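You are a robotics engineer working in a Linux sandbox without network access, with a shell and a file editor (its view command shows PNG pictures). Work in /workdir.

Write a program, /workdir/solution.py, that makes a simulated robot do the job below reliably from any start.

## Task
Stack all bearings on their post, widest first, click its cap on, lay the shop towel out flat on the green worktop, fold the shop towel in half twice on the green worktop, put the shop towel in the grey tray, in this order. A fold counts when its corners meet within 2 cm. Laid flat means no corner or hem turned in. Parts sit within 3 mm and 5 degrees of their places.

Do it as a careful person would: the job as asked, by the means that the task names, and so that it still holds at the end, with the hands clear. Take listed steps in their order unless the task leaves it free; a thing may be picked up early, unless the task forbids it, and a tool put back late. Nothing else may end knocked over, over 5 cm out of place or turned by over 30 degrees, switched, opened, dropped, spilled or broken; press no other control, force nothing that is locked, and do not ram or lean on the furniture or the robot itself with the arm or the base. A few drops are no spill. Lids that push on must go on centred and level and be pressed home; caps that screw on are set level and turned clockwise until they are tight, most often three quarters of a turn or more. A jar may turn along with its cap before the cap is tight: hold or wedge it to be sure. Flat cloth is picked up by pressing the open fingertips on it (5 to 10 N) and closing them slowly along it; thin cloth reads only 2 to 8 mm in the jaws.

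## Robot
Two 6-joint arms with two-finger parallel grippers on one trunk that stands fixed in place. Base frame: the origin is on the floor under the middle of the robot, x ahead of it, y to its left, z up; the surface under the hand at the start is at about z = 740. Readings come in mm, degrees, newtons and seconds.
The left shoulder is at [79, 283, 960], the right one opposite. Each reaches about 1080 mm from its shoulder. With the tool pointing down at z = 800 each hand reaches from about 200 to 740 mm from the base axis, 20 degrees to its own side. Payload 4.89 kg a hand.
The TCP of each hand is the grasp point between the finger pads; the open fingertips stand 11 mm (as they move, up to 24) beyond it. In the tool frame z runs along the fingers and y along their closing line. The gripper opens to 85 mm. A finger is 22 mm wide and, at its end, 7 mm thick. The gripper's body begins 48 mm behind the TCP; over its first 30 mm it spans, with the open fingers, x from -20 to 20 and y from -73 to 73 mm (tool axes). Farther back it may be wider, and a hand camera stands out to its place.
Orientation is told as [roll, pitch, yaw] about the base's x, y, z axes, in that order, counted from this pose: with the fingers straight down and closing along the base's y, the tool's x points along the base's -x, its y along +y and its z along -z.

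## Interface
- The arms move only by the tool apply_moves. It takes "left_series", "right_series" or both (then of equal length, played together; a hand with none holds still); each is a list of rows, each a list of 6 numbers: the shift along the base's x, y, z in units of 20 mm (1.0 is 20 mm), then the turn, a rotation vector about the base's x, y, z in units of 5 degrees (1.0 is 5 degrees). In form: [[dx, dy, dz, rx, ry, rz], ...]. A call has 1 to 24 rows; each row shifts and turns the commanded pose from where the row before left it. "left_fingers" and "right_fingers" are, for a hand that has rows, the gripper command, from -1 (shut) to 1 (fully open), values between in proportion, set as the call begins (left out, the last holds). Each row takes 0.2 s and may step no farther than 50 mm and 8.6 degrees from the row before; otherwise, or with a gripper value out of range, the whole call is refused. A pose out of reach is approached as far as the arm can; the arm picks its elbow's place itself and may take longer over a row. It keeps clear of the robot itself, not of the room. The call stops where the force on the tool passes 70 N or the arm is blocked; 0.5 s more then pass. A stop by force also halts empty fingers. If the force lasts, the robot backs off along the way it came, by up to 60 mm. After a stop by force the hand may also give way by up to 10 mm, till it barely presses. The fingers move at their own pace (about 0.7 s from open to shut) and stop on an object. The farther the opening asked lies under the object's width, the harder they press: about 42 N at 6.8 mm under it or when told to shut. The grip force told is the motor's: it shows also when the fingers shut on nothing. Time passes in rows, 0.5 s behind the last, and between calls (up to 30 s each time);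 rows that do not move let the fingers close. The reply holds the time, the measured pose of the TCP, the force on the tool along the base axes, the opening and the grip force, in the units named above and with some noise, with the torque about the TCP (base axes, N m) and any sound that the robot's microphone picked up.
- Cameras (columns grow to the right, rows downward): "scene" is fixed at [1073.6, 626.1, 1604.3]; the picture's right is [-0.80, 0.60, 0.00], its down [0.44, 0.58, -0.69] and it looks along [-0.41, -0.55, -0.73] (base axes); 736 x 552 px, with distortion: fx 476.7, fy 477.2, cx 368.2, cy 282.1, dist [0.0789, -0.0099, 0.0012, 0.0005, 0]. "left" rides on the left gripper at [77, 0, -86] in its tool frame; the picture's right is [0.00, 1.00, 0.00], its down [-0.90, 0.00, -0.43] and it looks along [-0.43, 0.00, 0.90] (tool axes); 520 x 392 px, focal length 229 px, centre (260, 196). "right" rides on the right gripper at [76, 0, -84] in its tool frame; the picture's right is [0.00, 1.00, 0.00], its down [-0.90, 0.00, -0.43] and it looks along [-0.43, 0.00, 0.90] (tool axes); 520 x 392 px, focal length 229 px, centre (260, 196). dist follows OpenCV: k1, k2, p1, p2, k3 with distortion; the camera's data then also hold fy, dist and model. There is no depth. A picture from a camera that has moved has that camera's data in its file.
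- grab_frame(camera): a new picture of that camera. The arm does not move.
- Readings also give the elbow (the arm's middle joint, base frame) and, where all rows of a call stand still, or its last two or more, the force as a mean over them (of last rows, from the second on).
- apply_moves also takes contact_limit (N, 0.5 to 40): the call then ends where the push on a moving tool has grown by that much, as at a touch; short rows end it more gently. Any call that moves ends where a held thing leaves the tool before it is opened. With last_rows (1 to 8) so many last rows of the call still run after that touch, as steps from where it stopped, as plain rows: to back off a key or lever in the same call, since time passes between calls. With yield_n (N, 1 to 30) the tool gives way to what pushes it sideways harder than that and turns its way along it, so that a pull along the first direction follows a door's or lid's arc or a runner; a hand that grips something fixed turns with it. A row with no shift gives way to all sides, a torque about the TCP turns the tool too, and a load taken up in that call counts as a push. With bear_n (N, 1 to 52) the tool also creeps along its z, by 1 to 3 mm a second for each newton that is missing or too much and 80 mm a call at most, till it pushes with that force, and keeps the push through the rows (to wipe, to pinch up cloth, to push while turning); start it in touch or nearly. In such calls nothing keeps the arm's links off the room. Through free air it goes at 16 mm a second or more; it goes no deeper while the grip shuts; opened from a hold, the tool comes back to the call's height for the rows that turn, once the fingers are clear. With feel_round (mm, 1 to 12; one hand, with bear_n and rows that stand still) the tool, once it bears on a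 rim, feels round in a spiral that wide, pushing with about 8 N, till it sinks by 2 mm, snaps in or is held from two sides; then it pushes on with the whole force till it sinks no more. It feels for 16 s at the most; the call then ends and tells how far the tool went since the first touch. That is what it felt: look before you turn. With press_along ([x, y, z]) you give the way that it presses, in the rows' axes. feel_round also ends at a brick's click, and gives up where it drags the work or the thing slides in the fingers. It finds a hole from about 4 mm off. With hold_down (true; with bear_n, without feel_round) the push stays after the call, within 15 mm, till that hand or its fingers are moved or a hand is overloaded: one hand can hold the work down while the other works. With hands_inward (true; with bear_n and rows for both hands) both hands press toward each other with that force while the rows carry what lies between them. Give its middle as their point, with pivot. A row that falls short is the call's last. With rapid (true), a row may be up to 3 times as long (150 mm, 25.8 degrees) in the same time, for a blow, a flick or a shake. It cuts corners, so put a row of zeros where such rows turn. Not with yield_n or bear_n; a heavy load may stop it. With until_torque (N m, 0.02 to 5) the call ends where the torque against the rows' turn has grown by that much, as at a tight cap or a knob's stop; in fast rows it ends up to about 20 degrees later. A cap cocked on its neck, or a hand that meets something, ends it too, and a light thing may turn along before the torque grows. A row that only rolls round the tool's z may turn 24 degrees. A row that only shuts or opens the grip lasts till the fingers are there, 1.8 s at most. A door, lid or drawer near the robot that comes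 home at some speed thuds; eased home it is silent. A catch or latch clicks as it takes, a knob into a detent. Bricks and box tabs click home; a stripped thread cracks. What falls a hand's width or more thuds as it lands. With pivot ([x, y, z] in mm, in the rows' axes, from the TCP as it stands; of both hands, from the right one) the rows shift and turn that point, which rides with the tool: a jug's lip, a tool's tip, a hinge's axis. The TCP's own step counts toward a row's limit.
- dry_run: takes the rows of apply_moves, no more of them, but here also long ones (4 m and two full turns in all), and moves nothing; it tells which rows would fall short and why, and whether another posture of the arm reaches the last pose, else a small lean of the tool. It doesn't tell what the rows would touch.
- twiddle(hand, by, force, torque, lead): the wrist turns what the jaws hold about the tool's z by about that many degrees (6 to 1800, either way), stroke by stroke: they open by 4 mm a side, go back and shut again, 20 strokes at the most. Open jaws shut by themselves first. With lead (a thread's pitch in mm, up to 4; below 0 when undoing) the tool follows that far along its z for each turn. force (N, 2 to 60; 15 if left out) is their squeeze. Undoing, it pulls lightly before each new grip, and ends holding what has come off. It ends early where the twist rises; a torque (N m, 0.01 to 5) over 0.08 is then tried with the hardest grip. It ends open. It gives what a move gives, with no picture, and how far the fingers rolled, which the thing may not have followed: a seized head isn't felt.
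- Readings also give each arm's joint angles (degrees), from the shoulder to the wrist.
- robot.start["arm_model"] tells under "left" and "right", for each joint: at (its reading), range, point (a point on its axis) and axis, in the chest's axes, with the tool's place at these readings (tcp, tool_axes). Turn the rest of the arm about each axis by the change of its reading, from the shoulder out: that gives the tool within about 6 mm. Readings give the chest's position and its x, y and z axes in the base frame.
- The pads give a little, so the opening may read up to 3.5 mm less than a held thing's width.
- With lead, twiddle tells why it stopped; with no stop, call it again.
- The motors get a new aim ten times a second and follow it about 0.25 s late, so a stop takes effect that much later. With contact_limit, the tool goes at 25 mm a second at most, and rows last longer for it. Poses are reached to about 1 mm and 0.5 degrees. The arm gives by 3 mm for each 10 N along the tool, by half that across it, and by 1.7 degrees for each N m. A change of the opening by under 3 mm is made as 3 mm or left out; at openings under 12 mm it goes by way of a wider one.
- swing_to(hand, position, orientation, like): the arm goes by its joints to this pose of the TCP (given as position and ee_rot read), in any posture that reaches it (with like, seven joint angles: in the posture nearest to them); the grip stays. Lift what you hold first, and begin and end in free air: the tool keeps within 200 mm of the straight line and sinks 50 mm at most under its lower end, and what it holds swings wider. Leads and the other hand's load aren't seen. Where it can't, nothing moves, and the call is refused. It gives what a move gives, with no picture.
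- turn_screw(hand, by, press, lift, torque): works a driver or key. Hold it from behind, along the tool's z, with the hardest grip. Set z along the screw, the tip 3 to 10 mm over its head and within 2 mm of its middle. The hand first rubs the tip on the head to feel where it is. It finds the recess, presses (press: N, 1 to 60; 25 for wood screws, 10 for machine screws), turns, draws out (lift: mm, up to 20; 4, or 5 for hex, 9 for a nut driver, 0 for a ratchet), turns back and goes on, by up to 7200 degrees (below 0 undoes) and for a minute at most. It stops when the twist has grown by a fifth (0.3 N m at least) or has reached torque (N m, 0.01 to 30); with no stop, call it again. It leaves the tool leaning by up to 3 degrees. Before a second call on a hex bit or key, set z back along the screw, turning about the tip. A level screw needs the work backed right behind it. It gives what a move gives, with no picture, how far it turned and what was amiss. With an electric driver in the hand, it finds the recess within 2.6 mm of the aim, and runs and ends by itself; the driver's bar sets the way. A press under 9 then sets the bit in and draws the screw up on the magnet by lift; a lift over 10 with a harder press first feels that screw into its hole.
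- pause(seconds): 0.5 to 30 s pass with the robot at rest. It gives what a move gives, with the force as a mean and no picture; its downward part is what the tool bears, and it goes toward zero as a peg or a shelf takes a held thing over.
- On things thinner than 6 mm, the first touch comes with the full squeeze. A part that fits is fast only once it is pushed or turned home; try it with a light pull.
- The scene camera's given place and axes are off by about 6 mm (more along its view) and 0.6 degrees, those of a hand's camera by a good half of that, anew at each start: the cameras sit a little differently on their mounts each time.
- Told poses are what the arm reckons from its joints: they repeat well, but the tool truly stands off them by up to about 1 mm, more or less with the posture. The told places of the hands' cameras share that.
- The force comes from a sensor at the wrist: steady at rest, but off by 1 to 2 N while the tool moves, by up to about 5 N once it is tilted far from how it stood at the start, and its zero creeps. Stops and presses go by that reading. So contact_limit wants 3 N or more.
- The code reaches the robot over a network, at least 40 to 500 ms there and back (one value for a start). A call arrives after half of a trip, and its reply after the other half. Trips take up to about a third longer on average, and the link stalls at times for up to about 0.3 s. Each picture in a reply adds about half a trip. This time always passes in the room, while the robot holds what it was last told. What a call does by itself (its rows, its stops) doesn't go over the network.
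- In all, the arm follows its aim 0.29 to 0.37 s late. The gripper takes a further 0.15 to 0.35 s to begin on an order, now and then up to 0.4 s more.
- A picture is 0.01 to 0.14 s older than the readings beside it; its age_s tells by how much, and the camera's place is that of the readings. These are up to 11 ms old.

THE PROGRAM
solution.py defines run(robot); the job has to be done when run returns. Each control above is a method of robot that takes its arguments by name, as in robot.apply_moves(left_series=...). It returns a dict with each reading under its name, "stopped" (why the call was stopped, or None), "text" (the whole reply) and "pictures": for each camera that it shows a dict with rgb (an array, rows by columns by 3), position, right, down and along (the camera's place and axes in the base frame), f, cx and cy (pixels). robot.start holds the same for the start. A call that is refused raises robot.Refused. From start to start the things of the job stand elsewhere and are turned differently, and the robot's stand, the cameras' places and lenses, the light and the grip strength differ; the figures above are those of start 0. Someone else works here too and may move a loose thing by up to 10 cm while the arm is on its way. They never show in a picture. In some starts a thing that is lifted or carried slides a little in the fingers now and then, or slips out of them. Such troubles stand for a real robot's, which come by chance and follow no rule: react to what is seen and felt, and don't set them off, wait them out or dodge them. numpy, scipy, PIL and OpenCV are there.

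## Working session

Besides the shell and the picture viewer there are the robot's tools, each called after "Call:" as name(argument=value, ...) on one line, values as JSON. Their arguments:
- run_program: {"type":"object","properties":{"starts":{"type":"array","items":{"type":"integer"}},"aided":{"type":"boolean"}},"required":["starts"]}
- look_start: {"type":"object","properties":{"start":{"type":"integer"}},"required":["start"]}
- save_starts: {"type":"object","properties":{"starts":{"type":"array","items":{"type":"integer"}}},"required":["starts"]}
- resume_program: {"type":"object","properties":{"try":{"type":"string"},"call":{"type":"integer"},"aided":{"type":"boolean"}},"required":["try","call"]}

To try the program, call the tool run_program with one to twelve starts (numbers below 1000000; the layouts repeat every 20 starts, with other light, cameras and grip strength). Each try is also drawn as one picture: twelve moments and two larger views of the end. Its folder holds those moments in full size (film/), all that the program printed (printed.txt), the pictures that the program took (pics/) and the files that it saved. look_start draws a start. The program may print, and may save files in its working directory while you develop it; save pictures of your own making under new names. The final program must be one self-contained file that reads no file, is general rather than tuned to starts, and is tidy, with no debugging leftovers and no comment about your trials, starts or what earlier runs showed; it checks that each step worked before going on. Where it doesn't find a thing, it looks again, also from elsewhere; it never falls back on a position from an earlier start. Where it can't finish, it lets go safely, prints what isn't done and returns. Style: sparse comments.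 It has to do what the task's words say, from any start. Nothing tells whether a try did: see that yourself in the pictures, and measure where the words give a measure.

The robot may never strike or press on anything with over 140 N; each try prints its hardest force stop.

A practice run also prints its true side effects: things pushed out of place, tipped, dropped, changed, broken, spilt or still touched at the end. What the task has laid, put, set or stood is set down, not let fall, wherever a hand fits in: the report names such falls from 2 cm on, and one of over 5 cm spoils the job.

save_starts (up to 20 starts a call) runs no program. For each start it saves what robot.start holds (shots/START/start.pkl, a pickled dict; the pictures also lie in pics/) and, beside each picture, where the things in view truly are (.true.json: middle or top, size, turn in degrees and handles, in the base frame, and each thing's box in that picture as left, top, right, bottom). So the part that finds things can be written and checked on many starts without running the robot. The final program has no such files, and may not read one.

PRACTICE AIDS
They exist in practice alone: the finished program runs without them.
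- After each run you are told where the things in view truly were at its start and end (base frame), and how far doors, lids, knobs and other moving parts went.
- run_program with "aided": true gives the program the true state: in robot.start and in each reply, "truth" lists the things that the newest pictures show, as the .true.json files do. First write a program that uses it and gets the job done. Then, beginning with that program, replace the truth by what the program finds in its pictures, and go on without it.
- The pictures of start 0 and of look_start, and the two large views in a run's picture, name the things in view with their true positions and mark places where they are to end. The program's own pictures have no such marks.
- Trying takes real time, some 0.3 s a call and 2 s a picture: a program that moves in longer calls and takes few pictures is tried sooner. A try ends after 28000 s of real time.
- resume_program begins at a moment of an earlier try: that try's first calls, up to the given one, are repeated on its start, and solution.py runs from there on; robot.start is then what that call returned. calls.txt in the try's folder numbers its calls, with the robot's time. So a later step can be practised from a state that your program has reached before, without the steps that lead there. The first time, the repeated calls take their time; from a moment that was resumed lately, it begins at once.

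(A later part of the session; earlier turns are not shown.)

```bash
cd /workdir; cat src/p0_head.py src/p1_rig.py src/p9_main.py; cat dev/build.sh dev/dbg.py dev/m64.py
```

```text
"""Stack the bearings, cap the post, then flatten, fold and put away the shop towel."""
import itertools
from types import SimpleNamespace as Item

import cv2
import numpy as np
from scipy import ndimage
from scipy.optimize import least_squares, linear_sum_assignment
from scipy.signal import fftconvolve
from scipy.spatial.transform import Rotation

HANDS = ("left", "right")
SIDE = {"left": 1, "right": -1}
WIDE_OPEN = dict.fromkeys(HANDS, 85)
ARM_BASE = {hand: np.array([60.0, 420.0 * SIDE[hand]]) for hand in HANDS}
REACH = 910.0
FINGERS_DOWN = np.diag([-1.0, 1.0, -1.0])
UP = np.array([0.0, 0.0, 1.0])
TOP = 740.0


class Unfinished(Exception):
    """A step of the job cannot be completed."""


def norm(v):
    return float(np.linalg.norm(v))


def unit(v):
    return np.asarray(v, float) / max(norm(v), 1e-9)


def wrap(angle, period=360.0):
    return (angle + period / 2) % period - period / 2


def heading(v):
    return float(np.degrees(np.arctan2(v[1], v[0])))


def direction(angle):
    return np.array([np.cos(np.radians(angle)), np.sin(np.radians(angle))])


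def perp(v):
    return np.array([-v[1], v[0]])


def scatter(points):
    return max(norm(a - b) for a, b in itertools.combinations(points, 2))


def pose(xy, z, yaw=0.0, pitch=0.0, roll=0.0):
    return np.array([xy[0], xy[1], z, roll, pitch, yaw], float)


def axes(p):
    return Rotation.from_euler("xyz", p[3:], degrees=True).as_matrix() @ FINGERS_DOWN


def oriented(position, tool, yaw):
    """The pose with these tool axes, its yaw counted near a given one."""
    angles = Rotation.from_matrix(tool @ FINGERS_DOWN).as_euler("xyz", degrees=True)
    return np.r_[position, angles[:2], yaw + wrap(angles[2] - yaw)]


def placed(p, grasped, point):
    """The pose moved so that a point given in the tool frame comes to a place."""
    return np.r_[point - axes(p) @ grasped, p[3:]]


def slant(normal):
    return float(np.degrees(np.arccos(np.clip(normal[2], -1, 1))))


def shifted(p, dx=0.0, dy=0.0, dz=0.0):
    return p + np.array([dx, dy, dz, 0, 0, 0])


def at_height(p, z):
    return shifted(p, dz=z - p[2])


def eased(n):
    t = np.arange(1, n + 1) / n
    return t - 0.7 * np.sin(2 * np.pi * t) / (2 * np.pi)


def tip_reach(opening):
    """How far the fingertips stand beyond the TCP; they swing on 57 mm links."""
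    return 57 * np.sqrt(1 - (opening / 114 - 0.105) ** 2) - 32.7


def tips(p, opening=0.0):
    return p[:3] + tip_reach(opening) * axes(p)[:, 2]


def by_tips(xy, z, yaw, pitch=0.0, roll=0.0):
    """The pose that brings the shut fingertips to a point."""
    p = pose(xy, z, yaw, pitch, roll)
    return shifted(p, *(-tip_reach(0) * axes(p)[:, 2]))


def backed(p, distance):
    return shifted(p, *(-distance * axes(p)[:, 2]))


def turned(v, angle):
    return v[0] * direction(angle) + v[1] * direction(angle + 90)


# Balls that wrap a hand above its fingers: middles in the tool frame, and radii.
HAND_BALLS = np.array([(0, 0, -15, 22), (0, 48, -62, 27), (0, -48, -62, 27), (0, 0, -110, 48), (0, 0, -170, 50),
                       (0, 0, -230, 55), (50, 0, -110, 25), (77, 0, -92, 27)], float)


def balls(p):
    return p[:3] + HAND_BALLS[:, :3] @ axes(p).T


def hands_apart(left, right):
    gaps = np.linalg.norm(balls(left)[:, None] - balls(right), axis=-1) - HAND_BALLS[:, 3:] - HAND_BALLS[:, 3]
    return gaps.min() > 6


class Rig:
    """The two arms, driven by absolute poses [x, y, z, roll, pitch, yaw]."""

    def __init__(self, robot):
        self.robot = robot
        self.state = robot.start
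        self.sounds = ""
        self.mount = {hand: np.zeros(6) for hand in HANDS}
        self.gain = {hand: np.ones(3) for hand in HANDS}

    @property
    def clock(self):
        return self.state["clock"]

    def pose(self, hand):
        p = np.array([*self.state[hand + "_position"], *self.state[hand + "_ee_rot"]], float)
        arm = -SIDE[hand] * self.state[hand + "_joint angles"][0]
        p[5] = arm + wrap(p[5] - arm)
        return p

    def opening(self, hand):
        return self.state[hand + "_opening"]

    def force(self, hand):
        return np.array(self.state.get(hand + "_mean force", self.state[hand + "_ft_force"]), float)

    @staticmethod
    def neutral_yaw(hand, xy):
        """The yaw at which the wrist is in the middle of its travel."""
        arm = xy[:2] - ARM_BASE[hand]
        return heading(arm) + SIDE[hand] * np.degrees(np.arcsin(min(0.9, 127 / norm(arm))))

    def rows(self, ways, step, turn):
        """Rows that take each hand through its poses, all hands in step."""
        ways = {hand: [self.pose(hand), *np.atleast_2d(way)] for hand, way in ways.items()}
        rows = {hand: [] for hand in ways}
        for k in range(len(next(iter(ways.values()))) - 1):
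            legs = [way[k + 1] - way[k] for way in ways.values()]
            n = int(max(np.ceil(max(norm(d[:3]) / step, 1.15 * norm(d[3:]) / turn, 1)) for d in legs))
            for hand, way in ways.items():
                points = np.linspace(way[k], way[k + 1], n + 1)
                    twist = Rotation.from_matrix(axes(b) @ axes(a).T).as_rotvec(degrees=True)
                    rows[hand].append([float(v) for v in (*(b[:3] - a[:3]) / 20, *twist / 5)])
        return rows

    def play(self, rows, fingers=None, **options):
        count = len(next(iter(rows.values())))
        for first in range(0, count, 24):
            call = {hand + "_series": series[first:first + 24] for hand, series in rows.items()}
            for hand, opening in (fingers or {}).items():
                call[hand + "_fingers"] = float(np.clip(opening / 42.5 - 1, -1, 1))
            self.state = self.robot.apply_moves(**call, **options)
            self.sounds += str(self.state.get("heard", ""))
            dbg_move(self, rows, fingers, options)
            if self.state["stopped"]:
                return False
        return True

    def move(self, ways, fingers=None, step=48.0, turn=8.4, **options):
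        """True unless the move was stopped on the way."""
        return self.play(self.rows(ways, step, turn), fingers, **options)

    def travel(self, ways, fingers=None):
        """A brisk move through free air; True if every hand got there."""
        self.move(ways, fingers, step=70.0, turn=18.0, rapid=True)
        return self.arrived(ways)

    def follow(self, ways, **options):
        """Moves along paths to their ends, even if a hand loses its load on the way."""
        for _ in range(3):
            self.move(ways, **options)
            if self.arrived(ways):
                return True
            gone = np.argmin(sum(np.linalg.norm(np.array(way) - self.pose(hand), axis=1) for hand, way in ways.items()))
            ways = {hand: way[min(gone + 1, len(way) - 1):] for hand, way in ways.items()}
        return False

    def arrived(self, ways, within=8.0):
        return all(norm(self.pose(hand) - np.atleast_2d(way)[-1]) < within for hand, way in ways.items())

    def stay(self, hands, rows=1, fingers=None, **options):
        return self.play({hand: [[0.0] * 6] * rows for hand in hands}, fingers, **options)

    def grip(self, fingers, **options):
        return self.stay(fingers, 1, fingers, **options)

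    def reaches(self, ways, alone=False):
        """Whether the arms could follow these poses, clear of each other."""
        legs = len(np.atleast_2d(next(iter(ways.values()))))
        left, right = (np.vstack([self.pose(hand), ways.get(hand, [self.pose(hand)] * legs)]) for hand in HANDS)
        for k, t in itertools.product(range(0 if alone else legs), (0.25, 0.5, 0.75, 1.0)):
            if not hands_apart(left[k] + t * (left[k + 1] - left[k]), right[k] + t * (right[k + 1] - right[k])):
                dbg("   hands meet", k, t)
                return False
        for step, turn in ((150, 45), (300, 90), (900, 170)):
            rows = self.rows(ways, step, turn)
            if len(next(iter(rows.values()))) <= max(24, legs):
                break
        try:
            reply = self.robot.dry_run(**{hand + "_series": series for hand, series in rows.items()})
        except self.robot.Refused:
            return False
        dbg_if("fall short" in reply["text"], "   dry:", reply["text"][:170])
        return "fall short" not in reply["text"]

    def calibrate(self, hand):
        """Finds how the hand's camera sits and sees colours, unless that is known; the fingers must be fully open."""
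        if not self.mount[hand].any():
            view = self.look(hand)
            self.mount[hand] = view.mount_error()
            self.gain[hand] *= view.balance()

    def look(self, hand):
        reply = self.robot.grab_frame(camera=hand)
        dbg_truth(reply)
        picture = reply["pictures"][hand]
        rgb = np.clip(picture["rgb"] * self.gain[hand] + 0.5, 0, 255).astype(np.uint8)
        return View({**picture, "rgb": rgb}, self.pose(hand), self.opening(hand)).remounted(self.mount[hand])




TOWEL_TIME = 1500.0


def stack_and_cap(rig):
    job = StackJob(rig, find_bench(rig))
    for part in BEARINGS:
        job.stack(part)
    job.cap()
    job.rise()


def put_towel_away(rig):
    """Lays the towel out, folds it twice and stows it; begins anew where a step does not come out right."""
    bench, deadline = find_bench(rig), rig.clock + TOWEL_TIME
    spreader, folder = Spreader(rig, bench), Folder(rig, bench, deadline)
    while rig.clock < deadline:
        folded = folder.fold_twice(spreader.flatten(deadline))
        if folded and folder.stow(folded):
            if max(folder.misfits.values()) > 20:
                raise Unfinished("the towel is in the tray, but its corners do not meet within 2 cm")
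            return
    raise Unfinished("the towel is not folded in the tray")


def clear_hands(rig):
    """Sets down whatever the hands still hold, and lifts them."""
    holding = [hand for hand in HANDS if rig.state[hand + "_finger_force"] > 15 and rig.opening(hand) > 0.95]
    if holding:
        rig.move({hand: at_height(rig.pose(hand), TOUCH + 5) for hand in holding}, step=5, contact_limit=5)
        rig.grip({hand: rig.opening(hand) + 25 for hand in holding})
    rig.move({hand: at_height(p := rig.pose(hand), max(p[2], SAFE)) for hand in HANDS})


def run(robot):
    rig = Rig(robot)
    steps = [(stack_and_cap, "stacking the bearings and capping the post"), (put_towel_away, "folding and stowing the towel")]
    for k, (step, _) in enumerate(steps):
        try:
            step(rig)
        except Exception as reason:
            print(f"Not done: {'; '.join(name for _, name in steps[k:])} ({reason})")
            break
    clear_hands(rig)
#!/bin/bash
# usage: build.sh main.py  (debug build)
cd /workdir; cat dev/dbg.py src/p[0-8]*.py ${1:-src/p9_main.py} > solution.py; python3 -c "import ast;ast.parse(open('solution.py').read())"; date
import builtins, pickle, time
import numpy as _np
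_np.set_printoptions(precision=1, suppress=True, linewidth=220)
TRUTH = {}
def dbg(*a):
    with open("log.txt", "a") as f: builtins.print(*[round(float(x), 2) if isinstance(x, (float, _np.floating)) else x for x in a], file=f)
def dbg_if(c, *a):
    if c: dbg(*a)
def dbg_truth(r):
    t = r.get('truth') or []
    if isinstance(t, dict): t = t['things']
    for x in t: TRUTH[x['name']] = x
def dbg_towel(tag=''):
    t = TRUTH.get('shop towel')
    if t: dbg('   TRUE', tag, [[int(v) for v in c] for c in t['own_corners']], t['lies_open'], t['top_z'])
def dbg_move(rig, rows, fingers, options):
    s = rig.state
    dbg('      mv', s['clock'], len(next(iter(rows.values()))), {k[0]: round(float(v)) for k, v in (fingers or {}).items()} or '', {k: v for k, v in options.items() if k != 'rapid'} or '',
        *[f"|{h[0]} {rig.pose(h)} F{rig.force(h)} o{s[h+'_opening']}/{s[h+'_finger_force']:.0f}" for h in rows], (s['stopped'] or '')[:110], *[f'{k}={v}' for k, v in s.items() if 'sound' in k or 'heard' in k])
_COUNT = {}
def dbg_save(tag, obj):
    _COUNT[tag] = _COUNT.get(tag, -1) + 1
    with open(f'{tag}_{_COUNT[tag]:02d}.pkl', 'wb') as f: pickle.dump((obj, dict(TRUTH)), f)
def dbg_views(tag, views, **extra):
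    dbg_save(tag, dict(views=[(v.picture, v.tool, v.opening) for v in views], **extra))
def dbg_image(tag, rgb):
    import cv2
    _COUNT['i' + tag] = _COUNT.get('i' + tag, -1) + 1
    cv2.imwrite(f"{tag}_{_COUNT['i'+tag]:02d}.jpg", _np.clip(rgb, 0, 255).astype('uint8')[..., ::-1])
def draw_cloth(c, marks=(), truth=None):
    import cv2
    v = _np.clip(c.plan.rgb, 0, 255).astype('uint8').copy()
    P = lambda p: tuple(int(round(x)) for x in c.plan.cell(p[:2])[::-1])
    if c.found:
        cv2.polylines(v, [_np.array([P(p) for p in c.edge])], True, (255, 255, 255), 1)
        for k in c.corners:
            cv2.putText(v, f'{k.quality:.2f}/{k.kind}', P(k.tip + (-6, -30)), 0, 0.7, (255, 255, 0) if k.quality > 0.45 else (0, 0, 0), 2)
        cv2.putText(v, f'{c.cover:.2f} {c.box.sides[0]:.0f}x{c.box.sides[1]:.0f}', (5, v.shape[0] - 10), 0, 0.8, (255, 255, 0), 2)
    t = truth or TRUTH.get('shop towel')
    if t:
        for i, p in enumerate(t['own_corners']): cv2.circle(v, P(p), 7, (0, 255, 255) if i % 2 else (255, 0, 255), 2)
    for p in marks: cv2.circle(v, P(p), 6, (0, 0, 255), -1)
    return v
def dbg_cloth(c, marks=()):
    dbg_image('cloth', draw_cloth(c, marks))
def dbg_peek(rig, tag):
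    if 'truth' in rig.robot.start:
        dbg_truth(rig.robot.grab_frame(camera='scene')); dbg_towel(tag)
def dbg_corners(rig, tag):
    if 'truth' in rig.robot.start:
        for cam in ('right', 'left', 'scene'):
            r = rig.robot.grab_frame(camera=cam); dbg_truth(r)
            t = r.get('truth') or []
            if any(x['name'] == 'shop towel' for x in (t['things'] if isinstance(t, dict) else t)): break
        dbg_towel(tag)
        return _np.array(TRUTH['shop towel']['own_corners'])[:, :2]
def dbg_gaps(tag):
    t = TRUTH.get('shop towel')
    if t:
        C = _np.array(t["own_corners"])
        dbg('GAPS', tag, _np.sort([_np.linalg.norm(C[i] - C[j]) for i in range(4) for j in range(i)]).round(), t['lies_open'])
def dbg_fit(tag, f, *a):
    t = TRUTH.get(f.part.name if f.part.name != 'cap' else 'keeper cap')
    c = (f.top + f.foot) / 2
    dbg('   FIT', tag, f.part.name[:5], 'n%02d' % _COUNT.get('look', -1), c, 'tilt', round(slant(f.normal)), 'score', getattr(f, 'score', 0.0), *(('err', c - t['centre'], 'ttilt', t.get('tilt')) if t else ()), *a)


TOWEL_TIME = 1500.0


def stack_and_cap(rig):
    job = StackJob(rig, find_bench(rig))
    for part in BEARINGS:
        job.stack(part)
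    job.cap()
    job.rise()


def put_towel_away(rig):
    """Lays the towel out, folds it twice and stows it; begins anew where a step does not come out right."""
    bench, deadline = find_bench(rig), rig.clock + TOWEL_TIME
    spreader, folder = Spreader(rig, bench), Folder(rig, bench, deadline)
    while rig.clock < deadline:
        folded = folder.fold_twice(spreader.flatten(deadline))
        if folded and folder.stow(folded):
            if max(folder.misfits.values()) > 20:
                raise Unfinished("the towel is in the tray, but its corners do not meet within 2 cm")
            return
    raise Unfinished("the towel is not folded in the tray")


def clear_hands(rig):
    """Sets down whatever the hands still hold, and lifts them."""
    holding = [hand for hand in HANDS if rig.state[hand + "_finger_force"] > 15 and rig.opening(hand) > 0.95]
    if holding:
        rig.move({hand: at_height(rig.pose(hand), TOUCH + 5) for hand in holding}, step=5, contact_limit=5)
        rig.grip({hand: rig.opening(hand) + 25 for hand in holding})
    rig.move({hand: at_height(p := rig.pose(hand), max(p[2], SAFE)) for hand in HANDS})



BUDGET = 560
class Budget(Exception): pass
def run(robot):
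    import traceback
    dbg(time.time()); dbg_truth(robot.start)
    rig = Rig(robot)
    try:
        stack_and_cap(rig)
        dbg('RIGID', rig.clock, time.time())
    except Exception as e:
        dbg('UNFINISHED', traceback.format_exc()); clear_hands(rig)
    t0 = rig.clock
    try:
        bench = find_bench(rig)
        spreader, folder = Spreader(rig, bench), Folder(rig, bench, 0)
        while rig.clock < t0 + 330:
            cloth = spreader.flatten(t0 + 380); dbg('FLAT', rig.clock - t0, time.time())
            r = folder.fold_twice(cloth); dbg('QUARTER', bool(r), rig.clock - t0)
            r = r and folder.stow(r); dbg('STOWED', r, rig.clock - t0)
            if r: break
    except Exception as e:
        dbg('UNFINISHED', traceback.format_exc())
    clear_hands(rig)
    dbg('END', rig.clock, time.time())

def draw_in(self, corner, way):
    rig = self.rig
    variant = int(abs(rig.robot.start['left_position'][0] * 10) + 0.5) % 2
    holds = {"right": hold_at(corner.end, corner.inward, 18, 48, 4)}
    poses = self.arrange(holds, sequel=lambda p: {"right": self.drawing(p["right"], way)})
    dbg("draw", holds["right"].point, way, poses and poses["right"], 'variant', variant)
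    if poses and self.hover(poses, {"right": 48}) and self.sweep_up(holds, poses):
        dbg_corners(rig, "pinched")
        path = self.drawing(rig.pose("right"), way)
        if variant:
            rig.move({"right": path[1:]}, step=24)
        else:
            if len(path) == 5: path = path[:3] + [(path[2] + path[3]) / 2] + path[3:]
            for p in path[1:-1]:
                rig.move({"right": p}, step=10); dbg_corners(rig, "part")
            rig.move({"right": path[-1]}, step=10)
        dbg_corners(rig, "drawn")
    self.let_go(["right"], 30)
    return bool(poses)
Folder.draw_in = draw_in
```

```bash
cd /workdir; cat src/p3_parts.py
```

```text
# Each seal's look is given in logarithms: red over green, green over blue, brightness.
BEARINGS = [Item(name=name + "-sealed bearing", width=width, bore=bore, height=height, seal=seal)
            for name, width, bore, height, seal in (
                ("white", 55, 30, 13, (0.01, 0.02, 5.6)), ("black", 52, 25, 15, (0.04, 0.05, 4.6)),
                ("blue", 47, 20, 14, (-0.18, -0.3, 5.0)), ("red", 40, 17, 12, (0.58, 0.08, 4.95)),
                ("green", 35, 15, 11, (-0.22, 0.2, 4.8)), ("orange", 32, 12, 10, (0.33, 0.36, 5.25)),
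                ("brown", 26, 10, 8, (0.15, 0.1, 4.95)))]
CAP = Item(name="cap", width=24, height=18)
POST = Item(width=80, foot=14, tip=96, outline=((40, 0), (28, 42), (20, 65), (16, 102)))
BOARD = Item(sides=np.array([320.0, 210.0]), height=9)
TRAY = Item(sides=np.array([271.0, 271.0]), height=34, floor=4)
DECK = TOP + BOARD.height
RIM = TOP + TRAY.height


def spokes(normals, count=32):
    """Unit vectors all round each normal."""
    u = np.cross(np.where(abs(normals[:, 1:2]) < 0.9, (0, 1, 0), (1, 0, 0)), normals)
    u /= np.linalg.norm(u, axis=1, keepdims=True)
    angles = np.linspace(0, 2 * np.pi, count, endpoint=False)[:, None]
    return u[:, None] * np.cos(angles) + np.cross(normals, u)[:, None] * np.sin(angles)


def leaning(slopes):
    normals = np.c_[slopes, np.ones(len(slopes))]
    return normals / np.linalg.norm(normals, axis=1, keepdims=True)


def face_support(views, part, guesses):
    """How well a bearing's four circles and its seal show, for guesses of the middle and slope of its face."""
    radii = (part.bore + (part.width - part.bore) * np.array([0, 0.28, 0.715, 1])) / 2 + (0.7, 0, 0, -0.5)
    round_about = spokes(leaning(guesses[:, 3:]))
    out = np.tile(round_about, (1, 4, 1))
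    points = guesses[:, None, :3] + np.repeat(radii, 32)[:, None] * out
    seal = guesses[:, None, :3] + radii[1:3].mean() * round_about
    tones = np.hstack([view.sample(seal, view.tones()) for view in views])
    looks = np.dstack([-np.diff(tones), tones.mean(-1)])
    likeness = np.clip(0.5 - np.linalg.norm((looks - part.seal) * (1, 1, 0.3), axis=-1), 0, 0.42)
    return support([edge_strength(view, points, out) for view in views]) + 0.8 * support([likeness])


def fit_face(views, part, top, spread, normal=UP, rounds=12):
    """The middle and the normal of a bearing's upper face near a guess, and how clearly it shows."""
    shift, rise, tilt = spread
    start, spread = np.r_[top, normal[:2] / normal[2]], np.array([shift, shift, rise, tilt, tilt])
    best, score = climb(lambda guesses: face_support(views, part, guesses)
                        - 0.002 * np.square((guesses - start) / spread).sum(1), start, spread, rounds)
    normal = leaning(best[None, 3:])[0]
    return Item(part=part, top=best[:3], foot=best[:3] - part.height * normal, normal=normal, score=score)


def round_spots(views, low, high, count):
    """Places that circular edges run round, the clearest first."""
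    offsets = np.arange(-27, 28)[:, None] + 1j * np.arange(-27, 28)
    kernel = np.exp(-2j * np.angle(offsets)) * ((abs(offsets) > 3) & (abs(offsets) < 27)) / (abs(offsets) + 3)
    heat = 0
    for view in views:
        plan = Plan([view], low, high, DECK + 11)
        tones = np.log(cv2.GaussianBlur(plan.rgb, (0, 0), 0.7) + 30)
        edges = ((np.gradient(tones, axis=0) + 1j * np.gradient(tones, axis=1)) ** 2).sum(-1)
        edges *= morph(plan.seen, cv2.MORPH_ERODE, 7) / np.sqrt(abs(edges) + 0.002)
        heat = np.maximum(heat, ndimage.gaussian_filter(fftconvolve(edges, kernel, "same").real, 1.0))
    peaks = np.argwhere((heat == ndimage.maximum_filter(heat, 31)) & (heat > 2.0))
    return plan.place(sorted(peaks, key=lambda cell: -heat[tuple(cell)])[:count])


COMPASS = np.array([direction(angle) for angle in range(0, 360, 15)])


def cap_patch(view, near, within):
    """The cap's yellow patch in a view: where it lies, and how far it extends each way in pixels; or None."""
    tones = np.log(cv2.GaussianBlur(view.rgb.astype(np.float32), (0, 0), 0.6) + 15)
    yellow, red = tones[..., 1] - tones[..., 2], tones[..., 0] - tones[..., 1]
    labels, count = ndimage.label(morph((yellow > 0.4) & (red > -0.05) & (red < 0.13 + 0.3 * yellow), cv2.MORPH_OPEN, 3))
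    for label in 1 + np.argsort(-np.bincount(labels.ravel(), minlength=count + 1)[1:])[:8]:
        patch = labels == label
        place = view.on_plane(np.argwhere(patch).mean(0)[::-1], near[2])
        area = patch.sum() * (norm(place - view.origin) / view.focal[0]) ** 2
        about = morph(patch, cv2.MORPH_DILATE, 7)
        if norm(place - near) < within and 230 < area < 1100 and view.free[patch].all():
            blue = np.exp(-yellow)
            level = (np.median(blue[patch]) + np.median(blue[morph(about, cv2.MORPH_DILATE, 5) & ~about])) / 2
            fine = cv2.resize((level - blue) * about - 0.1 * ~about, None, fx=3, fy=3)
            pixels = (np.argwhere(largest(fine > 0))[:, ::-1] - 1) / 3
            return Item(place=place, extents=(pixels @ COMPASS.T).max(0) + 0.1)
    return None


def fit_cap(views, near, within, axes_to_try=(UP,), upright=False):
    """The cap's middle and axis from its outlines, or None; if it is known to be upright, so is its height."""
    seen = [(view, patch) for view in views if (patch := cap_patch(view, near, within))]
    if not seen:
        return None
    rims = np.array([(12, 7.8), (10.8, 9), (12, -7.8), (10.8, -9)])

    def misfit(guess):
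        axis = unit(guess[3:])
        points = (guess[:3] + rims[:, :1, None] * spokes(axis[None]) + rims[:, 1:, None] * axis).reshape(-1, 3)
        off = [(view.project(points) @ COMPASS.T).max(0) - patch.extents for view, patch in seen]
        known = np.r_[guess[2] - near[2], 10 * axis[:2]] * ((20, 20, 20) if upright else (0.25, 0, 0))
        return np.r_[np.concatenate(off) / 0.4, norm(guess[3:]) - 1, known]

    fits = [least_squares(misfit, np.r_[seen[0][1].place, unit(axis + (0.05, 0.03, 0.02))], loss="soft_l1", max_nfev=40)
            for axis in axes_to_try]
    best = min(fits, key=lambda fit: fit.cost)
    return cap_at(best.x[:3], unit(best.x[3:]) * np.copysign(1, best.x[5]), best.cost / len(best.fun))


def cap_at(centre, normal, misfit=0.0):
    half = CAP.height / 2 * normal
    return Item(part=CAP, centre=centre, normal=normal, top=centre + half, foot=centre - half, misfit=misfit)


def held_cap(view, top):
    """The upright cap between the fingers, from the rim of its top near a guess; or None."""
    out = spokes(UP[None], 48)

    def score(guesses):
        rim = np.c_[guesses, np.full(len(guesses), top[2] - 1.2)][:, None] + CAP.width / 2 * out
        step = view.sample(rim - 0.7 * out, view.tones()) - view.sample(rim + 0.7 * out, view.tones())
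        return support([np.clip(step[..., 1] - step[..., 2], 0, 0.3)])

    best, clarity = climb(score, top[:2], (2.5, 2.5), 8)
    dbg("   cap held", best - top[:2], clarity)
    return cap_at(np.r_[best, top[2] - CAP.height / 2], UP) if clarity > 0.12 else None


def closed_end_first(views, cap):
    """The cap with its normal pointing out of the closed end, as told by the end that is seen best."""
    view, way = max(itertools.product(views, (1, -1)), key=lambda c: c[1] * unit(c[0].origin - cap.centre) @ cap.normal)
    end = cap.centre + way * CAP.height / 2 * cap.normal
    light = view.sample(end + np.array([1.5, 3.0, 6.5, 8.0])[:, None, None] * spokes(cap.normal[None]), view.tones())
    light = light[..., :2].mean(-1)
    contrast = np.nanmean(abs(light[:2] - np.nanmedian(light[2:])))
    dbg("   end contrast", contrast, way, way * unit(view.origin - cap.centre) @ cap.normal)
    return cap_at(cap.centre, cap.normal * (-way if contrast > 0.09 else way), cap.misfit)


def fit_post(views, place, spread=1.5):
    """Where the post's blue foot stands near a guess of the middle of its top, and how clearly its rim shows."""
    out = spokes(UP[None], 64)

    def score(guesses):
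        rim = np.c_[guesses, np.full(len(guesses), place[2] - 0.5)][:, None] + POST.width / 2 * out
        steps = []
        for view in views:
            points = rim - (POST.foot - 1) * UP * (((view.origin - rim) * out).sum(-1, keepdims=True) > 0)
            half = 1.0 * norm(place - view.origin) / view.focal[0]
            step = view.sample(points + half * out, view.tones()) - view.sample(points - half * out, view.tones())
            steps.append(np.clip(step[..., 0] - step[..., 2], 0, None))
        return support(steps)

    best, clarity = climb(score, place[:2], (spread, spread), 8)
    return np.r_[best, place[2]], clarity


def blue_disc(plan):
    """The middle of the patch that looks most like the post's foot."""
    red, yellow, _ = chroma(plan.rgb)
    blue = (red + yellow < -0.015) & (yellow < 0.01) & plan.seen
    reach = int(62 / plan.scale)
    radius = plan.scale * np.hypot(*np.ogrid[-reach:reach + 1, -reach:reach + 1])
    kernel = 1.0 * ((radius > 24) & (radius < POST.width / 2)) - 0.5 * ((radius > 44) & (radius < 62))
    heat = fftconvolve(blue * 1.0, kernel, "same")
    return plan.place(np.unravel_index(heat.argmax(), heat.shape))


def box_support(views, box, guesses, reach=6):
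    """How well a box stands out from the green for guesses [x, y, yaw]; where the towel adjoins, it does not count."""
    along = np.linspace(-0.45, 0.45, 20)[:, None]
    normals = np.repeat([(1, 0), (0, 1), (-1, 0), (0, -1)], 20, 0)
    outline = (normals / 2 + np.tile(along, (4, 1)) * normals[:, ::-1]) * box.sides
    turn = np.exp(1j * np.radians(guesses[:, 2:]))
    points, out = (guesses[:, :2] @ (1, 1j))[:, None] + turn * (outline @ (1, 1j)), turn * (normals @ (1, 1j))
    points = np.dstack([points.real, points.imag, np.full(points.shape, TOP)])
    out = np.dstack([out.real, out.imag, 0 * out.real])
    steps = []
    for view in views:
        edge = points + box.height * UP * (((view.origin - points) * out).sum(-1, keepdims=True) < 0)
        beyond, within = (view.sample(edge + way * reach * out, view.tones()) for way in (1, -1))
        step = np.clip((beyond - within) @ (-1.0, 1.2, -0.2), -0.1, 0.24)
        red = [tones[..., 0] - tones[..., 1] > 0.25 for tones in (beyond, within)]
        steps.append(np.where(red[0], np.nan, step * ~red[1]))
    return support(steps)


def fit_box(views, box, guesses):
    """The place of a box of known size, near the best of the guesses."""
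    best = guesses[box_support(views, box, guesses, 16).argmax()]
    for reach in (12, 5, 2):
        best = climb(lambda boxes: box_support(views, box, boxes, reach), best, (reach, reach, reach / 3), 6)[0]
    first = direction(best[2])
    return Item(centre=best[:2], axes=np.array([first, perp(first)]), sides=box.sides, yaw=best[2],
                score=box_support(views, box, best[None])[0])


def outside(box, xy):
    """How far places lie outside a rectangle; below zero within it."""
    beyond = abs((np.asarray(xy)[..., :2] - box.centre) @ box.axes.T) - box.sides / 2
    return np.linalg.norm(np.maximum(beyond, 0), axis=-1) + np.minimum(beyond.max(-1), 0)


def overview(rig, shift=0.0):
    """Views of the whole worktop from both hands."""
    views = []
    for left, right, pitch in (((500, 330), (500, -130), 18), ((720, 170), (720, -330), -6), ((480, 60), (500, -560), 18)):
        stands = {"left": pose(left, 1100, 0, pitch), "right": pose(right, 1100, 0, pitch)}
        rig.travel({hand: shifted(p, -abs(shift), shift, -abs(shift)) for hand, p in stands.items()}, WIDE_OPEN)
        for hand in HANDS:
            rig.calibrate(hand)
            views.append(rig.look(hand))
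    dbg_views("overview", views, mount=rig.mount)
    return views


class Bench:
    """Where the worktop and the fixed things on it are, from an overview."""

    def __init__(self, views):
        area = (120, -1000), (1150, 700), TOP, 2.0
        self.plan = plan = Plan(views, *area)
        bare = largest(morph(np.any([greens(Plan([view], *area).rgb) for view in views], 0), cv2.MORPH_OPEN, 5))
        if bare.sum() < 4e4:
            raise Unfinished("the green worktop is not in sight")
        cells = np.argwhere(bare)
        rows, columns = bare[bare.sum(1) > 100], bare[:, bare.sum(0) > 100]
        near = plan.place((np.percentile(columns.argmax(0), 25), np.percentile(rows.argmax(1), 25)))
        far = plan.place((cells[:, 0].max(), rows.shape[1] - np.percentile(rows[:, ::-1].argmax(1), 25)))
        self.front = near[0]
        self.worktop = Item(centre=(near + far) / 2, axes=np.eye(2), sides=far - near)
        self.places = plan.place(np.moveaxis(np.indices(bare.shape), 0, -1))
        covered = ~bare & morph(plan.seen, cv2.MORPH_ERODE, 7) & (outside(self.worktop, self.places) < -6)
        red, yellow, _ = chroma(plan.rgb, 2)
        warmth = red + yellow - np.median((red + yellow)[bare])
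        towel = morph((red > 0.1) & (yellow < 0.5 * red), cv2.MORPH_OPEN, 3)
        towel = morph(largest(morph(towel, cv2.MORPH_CLOSE, 11)), cv2.MORPH_DILATE, 25)
        self.board = fit_box(views, BOARD, self.guesses(covered & ~towel & (warmth > 0.085) & (yellow > 0.05)))
        self.tray = fit_box(views, TRAY, self.guesses(covered & (abs(warmth - 0.03) < 0.05)))
        other = covered & ~towel & (outside(self.board, self.places) > 45) & (outside(self.tray, self.places) > 15)
        self.room = 2.0 * ndimage.distance_transform_edt(~morph(other, cv2.MORPH_OPEN, 9))
        self.post = None
        self.find_post(views)

    def guesses(self, mask):
        mask = ndimage.binary_fill_holes(largest(morph(mask, cv2.MORPH_OPEN, 5)))
        if mask.sum() < 4000:
            raise Unfinished("the board or the tray is not in sight")
        steps = range(-120, 121, 20)
        return np.r_[rectangle(self.places[mask]).centre, 0] + list(itertools.product(steps, steps, range(0, 180, 9)))

    def floor(self, xy):
        return DECK if outside(self.board, xy) < 0 else TOP + TRAY.floor * (outside(self.tray, xy) < 0)

    def find_tray(self, views):
        """Notes the tray's new place and gives True, if the views show that it was moved."""
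        known = np.r_[self.tray.centre, self.tray.yaw]
        steps = range(-112, 113, 16)
        near, far = (fit_box(views, TRAY, known + np.array(list(offsets)))
                     for offsets in ([(0, 0, 0)], itertools.product(steps, steps, range(-42, 43, 7))))
        found = max(near, far, key=lambda fit: fit.score)
        moved = found.score > max(0.12, box_support(views, TRAY, known[None])[0] + 0.05)
        dbg("   tray", known, box_support(views, TRAY, known[None])[0] * 100, near.centre, near.score * 100, far.centre, far.score * 100, moved)
        if moved:
            self.tray = found
        return moved

    def find_post(self, views):
        """Notes the middle of the top of the post's foot, if the views show it."""
        guess = blue_disc(Plan(views, self.board.centre - 270, self.board.centre + 270, DECK + POST.foot, 1.5))
        post, clarity = fit_post(views, np.r_[guess, self.floor(guess) + POST.foot], 3.0)
        dbg("   post", post, clarity)
        if clarity > 0.12:
            self.post = post
        elif self.post is None:
            raise Unfinished("the post is not in sight")
        return clarity > 0.12

    def gap(self, p, opening, loose=(), post=True):
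        """How far a hand at this pose keeps off the things on the worktop; loose ones are (place, radius, top)."""
        pads = [(x, way * (opening / 2 + 3.5), tip_reach(opening) - back, 4)
                for way in (1, -1) for x in (-7, 0, 7) for back in (4, 16, 30)]
        shape = np.vstack([pads, HAND_BALLS[1:]])
        middles = p[:3] + shape[:, :3] @ axes(p).T
        xy = middles[:, :2]
        if post:
            loose = [*loose, *((self.post, radius, self.post[2] + top) for radius, top in POST.outline)]
        things = [(outside(self.board, xy), DECK), (abs(outside(self.tray, xy) + 3) - 3, RIM),
                  (self.plan.values(self.room, xy) + 0.5, TOP + 60),
                  *((np.linalg.norm(xy - place[:2], axis=1) - radius, top) for place, radius, top in loose)]
        return min((np.hypot(np.maximum(aside, 0), np.maximum(middles[:, 2] - top, 0)) - shape[:, 3]).min()
                   for aside, top in things)

    def clearance(self, xy):
        """How far places on the worktop lie from the things on it and from its edge."""
        return np.min([outside(self.board, xy), outside(self.tray, xy), -outside(self.worktop, xy),
                       self.plan.values(self.room, xy)], 0)

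    def place_for(self, x, outline):
        """A place for an outline between board and tray, as far toward the robot's middle as a margin allows."""
        edges = np.vstack([np.linspace(a, b, 20) for a, b in zip(outline, np.roll(outline, 1, 0))])
        places = [np.array([x, y]) for y in np.arange(self.tray.centre[1] + 170, self.board.centre[1] - 140)]
        return max(places, key=lambda place: min(self.clearance(place + edges).min(), 40) - 0.02 * abs(place[1]))


def find_bench(rig):
    """Looks the worktop over, from other places if need be."""
    for shift in (0, 50):
        try:
            return Bench(overview(rig, shift))
        except Unfinished:
            continue
    return Bench(overview(rig, -70))
```

```bash
cd /workdir; cat src/p4_stack.py
```

```text
SAFE = TOP + 174
PITCH = 33.0
DOWN = [0.0, 0.0, -1.0]


class PartHand:
    """What the left hand does with small rigid parts. It holds them aslant, so that the post passes its palm."""

    def __init__(self, rig, bench):
        self.rig, self.bench = rig, bench
        self.loose = []

    @property
    def pose(self):
        return self.rig.pose("left")

    def rise(self):
        for _ in range(2):
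            if self.pose[2] < SAFE - 6:
                self.rig.move({"left": at_height(self.pose, SAFE)})

    def go(self, p, opening=None):
        """Up, across above the post, and down."""
        self.rise()
        if not self.rig.travel({"left": at_height(p, max(p[2], SAFE))}, opening and {"left": opening}):
            return False
        return p[2] > SAFE - 1 or self.rig.move({"left": p}) and self.rig.arrived({"left": p})

    def reaches(self, *poses):
        if any(abs(p[5] - self.rig.neutral_yaw("left", p)) > 165 for p in poses):
            return False
        return self.rig.reaches({"left": [at_height(self.pose, max(SAFE, self.pose[2])), at_height(poses[0], SAFE), *poses]})

    def lower(self, p, step=2.5):
        """Goes down till something is touched; gives how far short of the pose it ended."""
        self.rig.move({"left": p}, step=step, contact_limit=5)
        return self.pose[2] - p[2]

    def press(self, force, **options):
        self.rig.stay(["left"], 6, bear_n=force, press_along=DOWN, **options)

    def look(self):
        view = self.rig.look("left")
        dbg_views("look", [view], mount=self.rig.mount)
        return view

    def holds(self, part):
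        return -2.2 < self.rig.opening("left") - part.width < 1.5

    def release(self, part):
        self.rig.grip({"left": part.width + 12})
        self.rise()

    def scan(self, stands):
        """Views from high above these places."""
        return [self.look() for x, y in stands if self.go(pose((x + 39, y), SAFE + 2, pitch=22), 85)]

    def close_views(self, top, yaws=(0, -45, 45, -90, 90, -135, 135), stands=((0, PITCH), (0, 0))):
        """Views of a part from near by, one from above and one aslant."""
        for height, yaw in itertools.product((35, 90, 150), yaws):
            poses = [by_tips(top[:2] - back * direction(yaw), top[2] + height, yaw, pitch) for back, pitch in stands]
            if all(self.bench.gap(p, 85) > 8 for p in np.linspace(poses[0], poses[-1], 3)) and self.reaches(*poses):
                if self.go(poses[0], 85):
                    return [self.look()] + [self.look() for p in poses[1:] if self.rig.move({"left": p})]
        return []

    def settled(self, found):
        """A part that lies nearly level is taken to lie on the board or the worktop."""
        floor = min((DECK, TOP), key=lambda z: abs(z - found.foot[2] - 1))
        if slant(found.normal) < 6 and abs(floor - found.foot[2] - 1) < 5:
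            found.foot, found.normal = np.r_[(found.foot + found.top)[:2] / 2, floor], UP
            found.top = found.foot + found.part.height * UP
        return found

    @staticmethod
    def grasp(found, yaw, pitch, lift):
        """The pose in which the pads' lowest corners stand a little above a part's underside."""
        tool = axes(pose((0, 0), 0, yaw, pitch))
        offset = np.r_[2 * direction(yaw), lift] - tool @ (-11, 0, tip_reach(found.part.width))
        tilt = Rotation.from_rotvec(slant(found.normal) * unit(np.cross(UP, found.normal)), degrees=True).as_matrix()
        return oriented(found.foot + tilt @ offset, tilt @ tool, yaw)

    def best_grasp(self, poses, width, post=True):
        """The reachable pose, and the opening, that keep best off the other things."""
        rated = []
        for p, spare in itertools.product(poses, (13, 7)):
            gap = min(self.bench.gap(shifted(p, dz=dz), width + spare, self.loose, post) for dz in (0, 6))
            room = min(self.bench.gap(shifted(p, dz=6), width + spare, self.loose, post), 7)
            if gap > 0.3 and p[4] < 60:
                rating = room + 0.35 * spare - 25 * abs(axes(p)[2, 1]) - 0.008 * abs(p[5]) - 0.03 * abs(p[4] - 25)
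                rated.append((rating + self.chance.normal(0, 0.3), p, width + spare))
        for _, p, opening in sorted(rated, key=lambda entry: -entry[0])[:30]:
            if self.reaches(p):
                return p, opening
        return None

    def take(self, part, p, opening, still_there):
        """Goes down round a part, makes sure that it has not been moved, and lifts it."""
        if not self.go(shifted(p, dz=32), opening):
            return False
        short = self.lower(p, step=4)
        shift = still_there(self.look()) if short < 3.5 else None
        dbg("   take", part.name, p, opening, "short", short, "shift", shift)
        if shift is not None:
            if short > 0.8 or norm(shift) > 1.2:
                self.rig.move({"left": shifted(self.pose, *shift, dz=1.0 * (short > 0.8))})
            self.rig.stay(["left"], 2, {"left": 0})
            if self.holds(part):
                self.rise()
                if self.holds(part):
                    return True
        self.rig.grip({"left": max(opening, self.rig.opening("left") + 6)})
        self.rise()
        return False

    def set_down(self, part, p):
        if self.go(shifted(p, dz=14)):
            self.lower(shifted(p, dz=-12))
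        self.release(part)


class StackJob(PartHand):
    """Stacks the bearings on the post and clicks the cap on."""

    def __init__(self, rig, bench):
        super().__init__(rig, bench)
        self.chance = np.random.default_rng(2)

    def stands(self, misses):
        x, y = self.bench.board.centre
        if misses < 2:
            return [(x + dx + 25 * misses, y - 40 * misses) for dx in (-70, 60, 200)]
        near = max(self.bench.front + 110, 320)
        return [(sx, y + dy) for dy, way in ((110, 1), (-60, -1), (-260, 1)) for sx in np.linspace(near, 800, 4)[::way]]

    def seat(self, part):
        below = BEARINGS if part is CAP else BEARINGS[:BEARINGS.index(part)]
        return self.bench.post + sum(bearing.height for bearing in below) * UP

    def find_bearing(self, part, misses):
        """Tells the loose bearings apart from afar, then measures the wanted one from near by."""
        bench, parts = self.bench, BEARINGS[BEARINGS.index(part):]
        views = self.scan(self.stands(misses))
        bench.find_post(views)
        reach = np.array((240, 190) if misses < 2 else (620, 460))
        spots = [spot for spot in round_spots(views, np.maximum(bench.board.centre - reach, (bench.front - 20, -999)),
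                                              bench.board.centre + reach, len(parts) + 4 + 3 * misses)
                 if norm(spot - bench.post[:2]) > 46 and outside(bench.worktop, spot) < 10]
        fits = [[fit_face(views, p, [*spot, bench.floor(spot) / 2 + DECK / 2 + p.height], (1.5, 3, 0.25), rounds=8)
                 for spot in spots] for p in parts]
        scores = np.array([[fit.score for fit in row] for row in fits])
        found = {i: fits[i][j] for i, j in zip(*linear_sum_assignment(-scores)) if scores[i, j] > 0.62}
        dbg("survey", part.name, self.rig.state["clock"], [(f.part.name[:3], f.top.round(), round(f.score, 2)) for f in found.values()])
        self.loose = [(f.top, f.part.width / 2 + 1.5, f.top[2] + 3) for i, f in found.items() if i]
        caps = [cap_patch(view, np.r_[bench.board.centre, DECK + 8], 300) for view in views]
        self.loose += [(cap.place, 16, DECK + 22) for cap in caps if cap]
        views = self.close_views(found[0].top) if 0 in found else []
        if not views:
            return None
        fits = [fit_face(views, p, found[0].top, (1.2, 3, 0.15), found[0].normal, 16) for p in parts[:3]]
        dbg_fit("close", fits[0], [round(f.score, 2) for f in fits])
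        if fits[0].score < max(0.7, *(fit.score - 0.02 for fit in fits)):
            return None
        return self.settled(fits[0])

    def take_bearing(self, found, on_post=False):
        def still_there(view):
            now = fit_face([view], found.part, found.top, (1.2, 1.0, 0.04), found.normal)
            dbg_fit("down", now)
            shift = (now.top - found.top)[:2]
            return shift if now.score > 0.68 and norm(shift) < 4 else None

        yaws = (0, -30, 30) if on_post else range(-180, 166, 15)
        grasp = self.best_grasp([self.grasp(found, yaw, PITCH, 1.8) for yaw in yaws], found.part.width, not on_post)
        return grasp and self.take(found.part, *grasp, still_there)

    def bring(self, part, lift, locate):
        """Carries a held part to just above the post; gives a pose for each height of its underside, or None."""
        bench = self.bench
        level = Item(part=part, foot=np.zeros(3), normal=UP)
        above = self.grasp(level, 0, PITCH, lift)
        for aside in ((95, 0), (80, 60), (20, 110)):
            if not self.go(at_height(shifted(above, *(bench.post[:2] + aside)), SAFE)) or not self.holds(part):
                return None
            view = self.look()
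            held = locate(view, self.pose[:3] - above[:3] + part.height * UP)
            if held is None:
                return None
            grasped = axes(self.pose).T @ ((held.top + held.foot) / 2 - self.pose[:3])
            view.hide(held.top, part.width / 2 + 3)
            if bench.find_post([view]):
                break
        else:
            return None

        def at(height):
            return placed(above, grasped, np.r_[bench.post[:2], height + part.height / 2])

        return at if self.go(at(bench.post[2] + POST.tip + 10)) and self.holds(part) else None

    def comes_off(self, unloaded):
        """Lifts the held part off the post; if the post comes along, sets that down again instead."""
        start = self.pose
        self.rig.move({"left": [shifted(start, dz=10)] * 4}, step=3)
        if self.rig.force("left")[2] < unloaded - 6:
            self.rig.move({"left": start}, step=3)
            return False
        self.rise()
        return True

    def thread(self, part):
        """Lowers the held bearing over the post onto its step; True if it was let go of there."""
        def locate(view, top):
            held = fit_face([view], part, top, (2.0, 1.0, 0.1), rounds=16)
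            dbg_fit("held", held, held.top - top)
            return held if held.score > 0.68 and slant(held.normal) < 25 else None

        bench = self.bench
        for _ in range(3):
            at = self.bring(part, 1.8, locate)
            if not at:
                break
            seat, unloaded = self.seat(part)[2], self.rig.force("left")[2]
            self.lower(at(seat + part.height + 5), step=5)
            view = self.look()
            post, clarity = fit_post([view], bench.post, 1.0)
            held = locate(view, np.r_[bench.post[:2], self.pose[2] - at(0)[2] + part.height]) if self.holds(part) else None
            dbg("   over", post - bench.post, clarity, self.pose[2] - at(seat + part.height + 5)[2])
            if held and clarity > 0.08:
                aim = np.clip((post - held.top)[:2], -2, 2) + (self.pose - at(0))[:2]
                dbg("   aim", aim)
                self.rig.move({"left": at_height(shifted(at(0), *aim), self.pose[2])})
                if self.lower(shifted(at(seat - 5), *aim)) > 7.5 and self.holds(part):
                    self.press(8, feel_round=3)
                dbg("   seated", self.pose[2] - at(seat)[2])
            seated = held and clarity > 0.08 and -4 < self.pose[2] - at(seat)[2] < part.height + 2
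            if seated or not self.comes_off(unloaded):
                self.release(part)
                return True
        self.put_aside(part)
        return False

    def free_place(self):
        """The place on the board that is farthest from all things."""
        board = self.bench.board
        places = board.centre + np.array(list(itertools.product(range(-120, 121, 15), range(-60, 61, 15)))) @ board.axes
        things = [*self.loose, (self.bench.post, 110, 0)]
        return max(places, key=lambda xy: min(-outside(board, xy), *(norm(xy - p[:2]) - r for p, r, _ in things)))

    def put_aside(self, part):
        if self.rig.opening("left") > 8:
            spot = Item(part=part, foot=np.r_[self.free_place(), DECK], normal=UP)
            self.set_down(part, self.grasp(spot, 0, PITCH, 3))
        self.rise()

    def on_post(self, part, likely):
        """The bearing as it sits on the post, or None if it is not there."""
        post = self.bench.post
        stands = [by_tips(post[:2] + (dx, 0), post[2] + POST.tip + 28, 0, PITCH) for dx in (0, 85)]
        views = [self.look() for p in stands if self.go(p, 85)]
        fits = [fit_face(views, part, self.seat(part) + (part.height + rise) * UP, (0.8, 2.5, 0.1))
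                for rise in (0, part.height / 2, part.height)]
        found = max(fits, key=lambda fit: fit.score)
        dbg_fit("on post", found, found.foot - self.seat(part), [round(f.score, 2) for f in fits])
        return found if found.score > (0.6 if likely else 0.8) and norm((found.top - post)[:2]) < 5 else None

    def stack(self, part):
        misses, found, carried = 0, None, False
        for _ in range(10):
            stuck = found is not None
            found = found or self.find_bearing(part, misses)
            misses = 0 if found else misses + 1
            if misses > 3:
                break
            taken = bool(found and self.take_bearing(found, stuck))
            carried |= taken
            likely = self.thread(part) if taken else stuck or carried and misses == 3
            found = self.on_post(part, likely) if taken or likely else None
            if found and abs(found.foot[2] + 1 - self.seat(part)[2]) < 4.5 and slant(found.normal) < 9:
                return
        raise Unfinished(f"the {part.name} is not on the post")

    def find_cap(self, misses):
        bench = self.bench
        self.loose = []
        views = self.scan(self.stands(misses))
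        bench.find_post(views)
        patches = [cap_patch(view, np.r_[bench.board.centre, DECK + 6], 900) for view in views]
        places = [patch.place for patch in patches if patch and outside(bench.worktop, patch.place) < 15]
        views = self.close_views(places[0] + 10 * UP) if places else []
        level = [np.r_[direction(angle), 0] for angle in range(0, 180, 45)]
        cap = views and fit_cap(views, places[0], 25, [UP, *level])
        if cap and slant(cap.normal) > 50:
            yaws = sorted((wrap(heading(cap.normal) + off, 180) + half for off in (0, 25, -25) for half in (0, 180, -180)), key=abs)
            views += self.close_views(cap.centre, yaws, ((50, 0),))
            cap = fit_cap(views, cap.centre, 20, [cap.normal])
        if not cap or cap.misfit > 3.5:
            return None
        if slant(cap.normal) < 42 and abs(outside(bench.board, cap.centre)) > 16:
            cap = fit_cap(views, np.r_[cap.centre[:2], bench.floor(cap.centre) + CAP.height / 2], 20, upright=True) or cap
        if slant(cap.normal) > 78:
            cap = cap_at(np.r_[cap.centre[:2], bench.floor(cap.centre) + CAP.width / 2], unit(cap.normal * (1, 1, 0)))
        cap = closed_end_first(views, cap)
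        dbg_fit("cap", cap, cap.misfit)
        return cap

    def take_cap(self, cap, poses):
        def still_there(view):
            now = fit_cap([view], cap.centre, 5, [cap.normal])
            return now and np.clip((now.centre - cap.centre)[:2], -2, 2)

        grasp = self.best_grasp(poses, CAP.width + 2)
        return grasp and self.take(CAP, *grasp, still_there) and grasp[0].tolist()

    def turn_cap(self, cap):
        """Gives the cap a quarter turn toward standing upright, or first moves it to where there is room for that."""
        place, upside_down = self.free_place(), slant(cap.normal) > 130
        grasped = np.array([-2, 0, tip_reach(CAP.width)])
        towards = heading(cap.normal)
        if slant(cap.normal) > 172 or abs(slant(cap.normal) - 90) < 12:
            yaws = range(-180, 166, 15) if upside_down else (towards - 360, towards, towards + 360)
            if self.take_cap(cap, [placed(pose((0, 0), 0, yaw, 55), grasped, cap.centre + 0.5 * UP) for yaw in yaws]):
                centre = np.r_[place, DECK + (CAP.width if upside_down else CAP.height) / 2]
                ends = [placed(pose((0, 0), 0, yaw, -35), grasped, centre) for yaw in (-90, 90, -60, 60, -120, 120, 180, 0)]
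                end = next((p for p in ends if self.bench.gap(shifted(p, dz=8), 36) > 5 and self.reaches(p)), ends[0])
                return self.set_down(CAP, end)
            if norm(cap.centre[:2] - place) < 25:
                return None
        yaws = range(-180, 166, 15) if slant(cap.normal) > 172 else towards + np.arange(-360, 361, 180)
        grasped = np.array([0, 0, tip_reach(CAP.width) - 3])
        start = self.take_cap(cap, [placed(pose((0, 0), 0, yaw), grasped, cap.centre) for yaw in yaws])
        if start:
            self.set_down(CAP, placed(pose((0, 0), 0, 90 * np.sign(start[5] + 1e-6)), grasped, np.r_[place, DECK + 12]))

    def click_on(self):
        """Sets the held cap on the pin and presses it home; True if it was heard to snap."""
        rig, seat = self.rig, self.seat(CAP)[2]
        for _ in range(3):
            at = self.bring(CAP, 5, held_cap)
            if not at:
                break
            rig.sounds, unloaded = "", rig.force("left")[2]
            short = self.lower(at(seat - 4), step=2) - 4
            on_pin = fit_post([self.look()], self.bench.post, 1.0)[1] > 0.08 and short > -3.5
            if on_pin and short > 4 and "snap" not in rig.sounds:
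                self.press(10, feel_round=4)
            if "snap" in rig.sounds or on_pin and self.pose[2] - at(seat)[2] < 4 or not self.comes_off(unloaded):
                self.press(18)
                self.release(CAP)
                return "snap" in rig.sounds
        self.put_aside(CAP)
        return False

    def cap_on_post(self):
        post = self.bench.post
        stands = [by_tips(post[:2] + (dx, 0), post[2] + POST.tip + 45, 0, pitch) for dx, pitch in ((0, PITCH), (-20, 0))]
        cap = fit_cap([self.look() for p in stands if self.go(p, 85)], self.seat(CAP) + 12 * UP, 25)
        dbg_if(cap, "   cap on post", cap and cap.foot - self.seat(CAP), cap and slant(cap.normal))
        return cap if cap and norm((cap.centre - post)[:2]) < 6 else None

    def push_cap(self):
        """Presses on the cap with the shut fingertips till it is heard to snap or seen to be home."""
        top = self.seat(CAP) + CAP.height * UP
        for force in (25, 35, 45):
            if self.go(by_tips(top, top[2] + 22, 0), 1):
                self.lower(by_tips(top, top[2] - 3, 0))
                self.press(force)
            cap = self.cap_on_post()
            if not cap or "snap" in self.rig.sounds or cap.foot[2] - self.seat(CAP)[2] < 4:
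                return bool(cap)
        raise Unfinished("the cap does not click on")

    def cap(self):
        misses = 0
        for _ in range(12):
            cap = self.find_cap(misses)
            misses = 0 if cap else misses + 1
            if misses > 3:
                break
            if cap and slant(cap.normal) > 42:
                self.turn_cap(cap)
            elif cap and self.take_cap(cap, [self.grasp(self.settled(cap), yaw, PITCH, 5) for yaw in range(-180, 166, 15)]):
                if slant(cap.normal) > 0:
                    self.put_aside(CAP)
                    continue
                snapped = self.click_on()
                if self.cap_on_post() and (snapped or self.push_cap()):
                    return
        raise Unfinished("the cap is not on the post")
```

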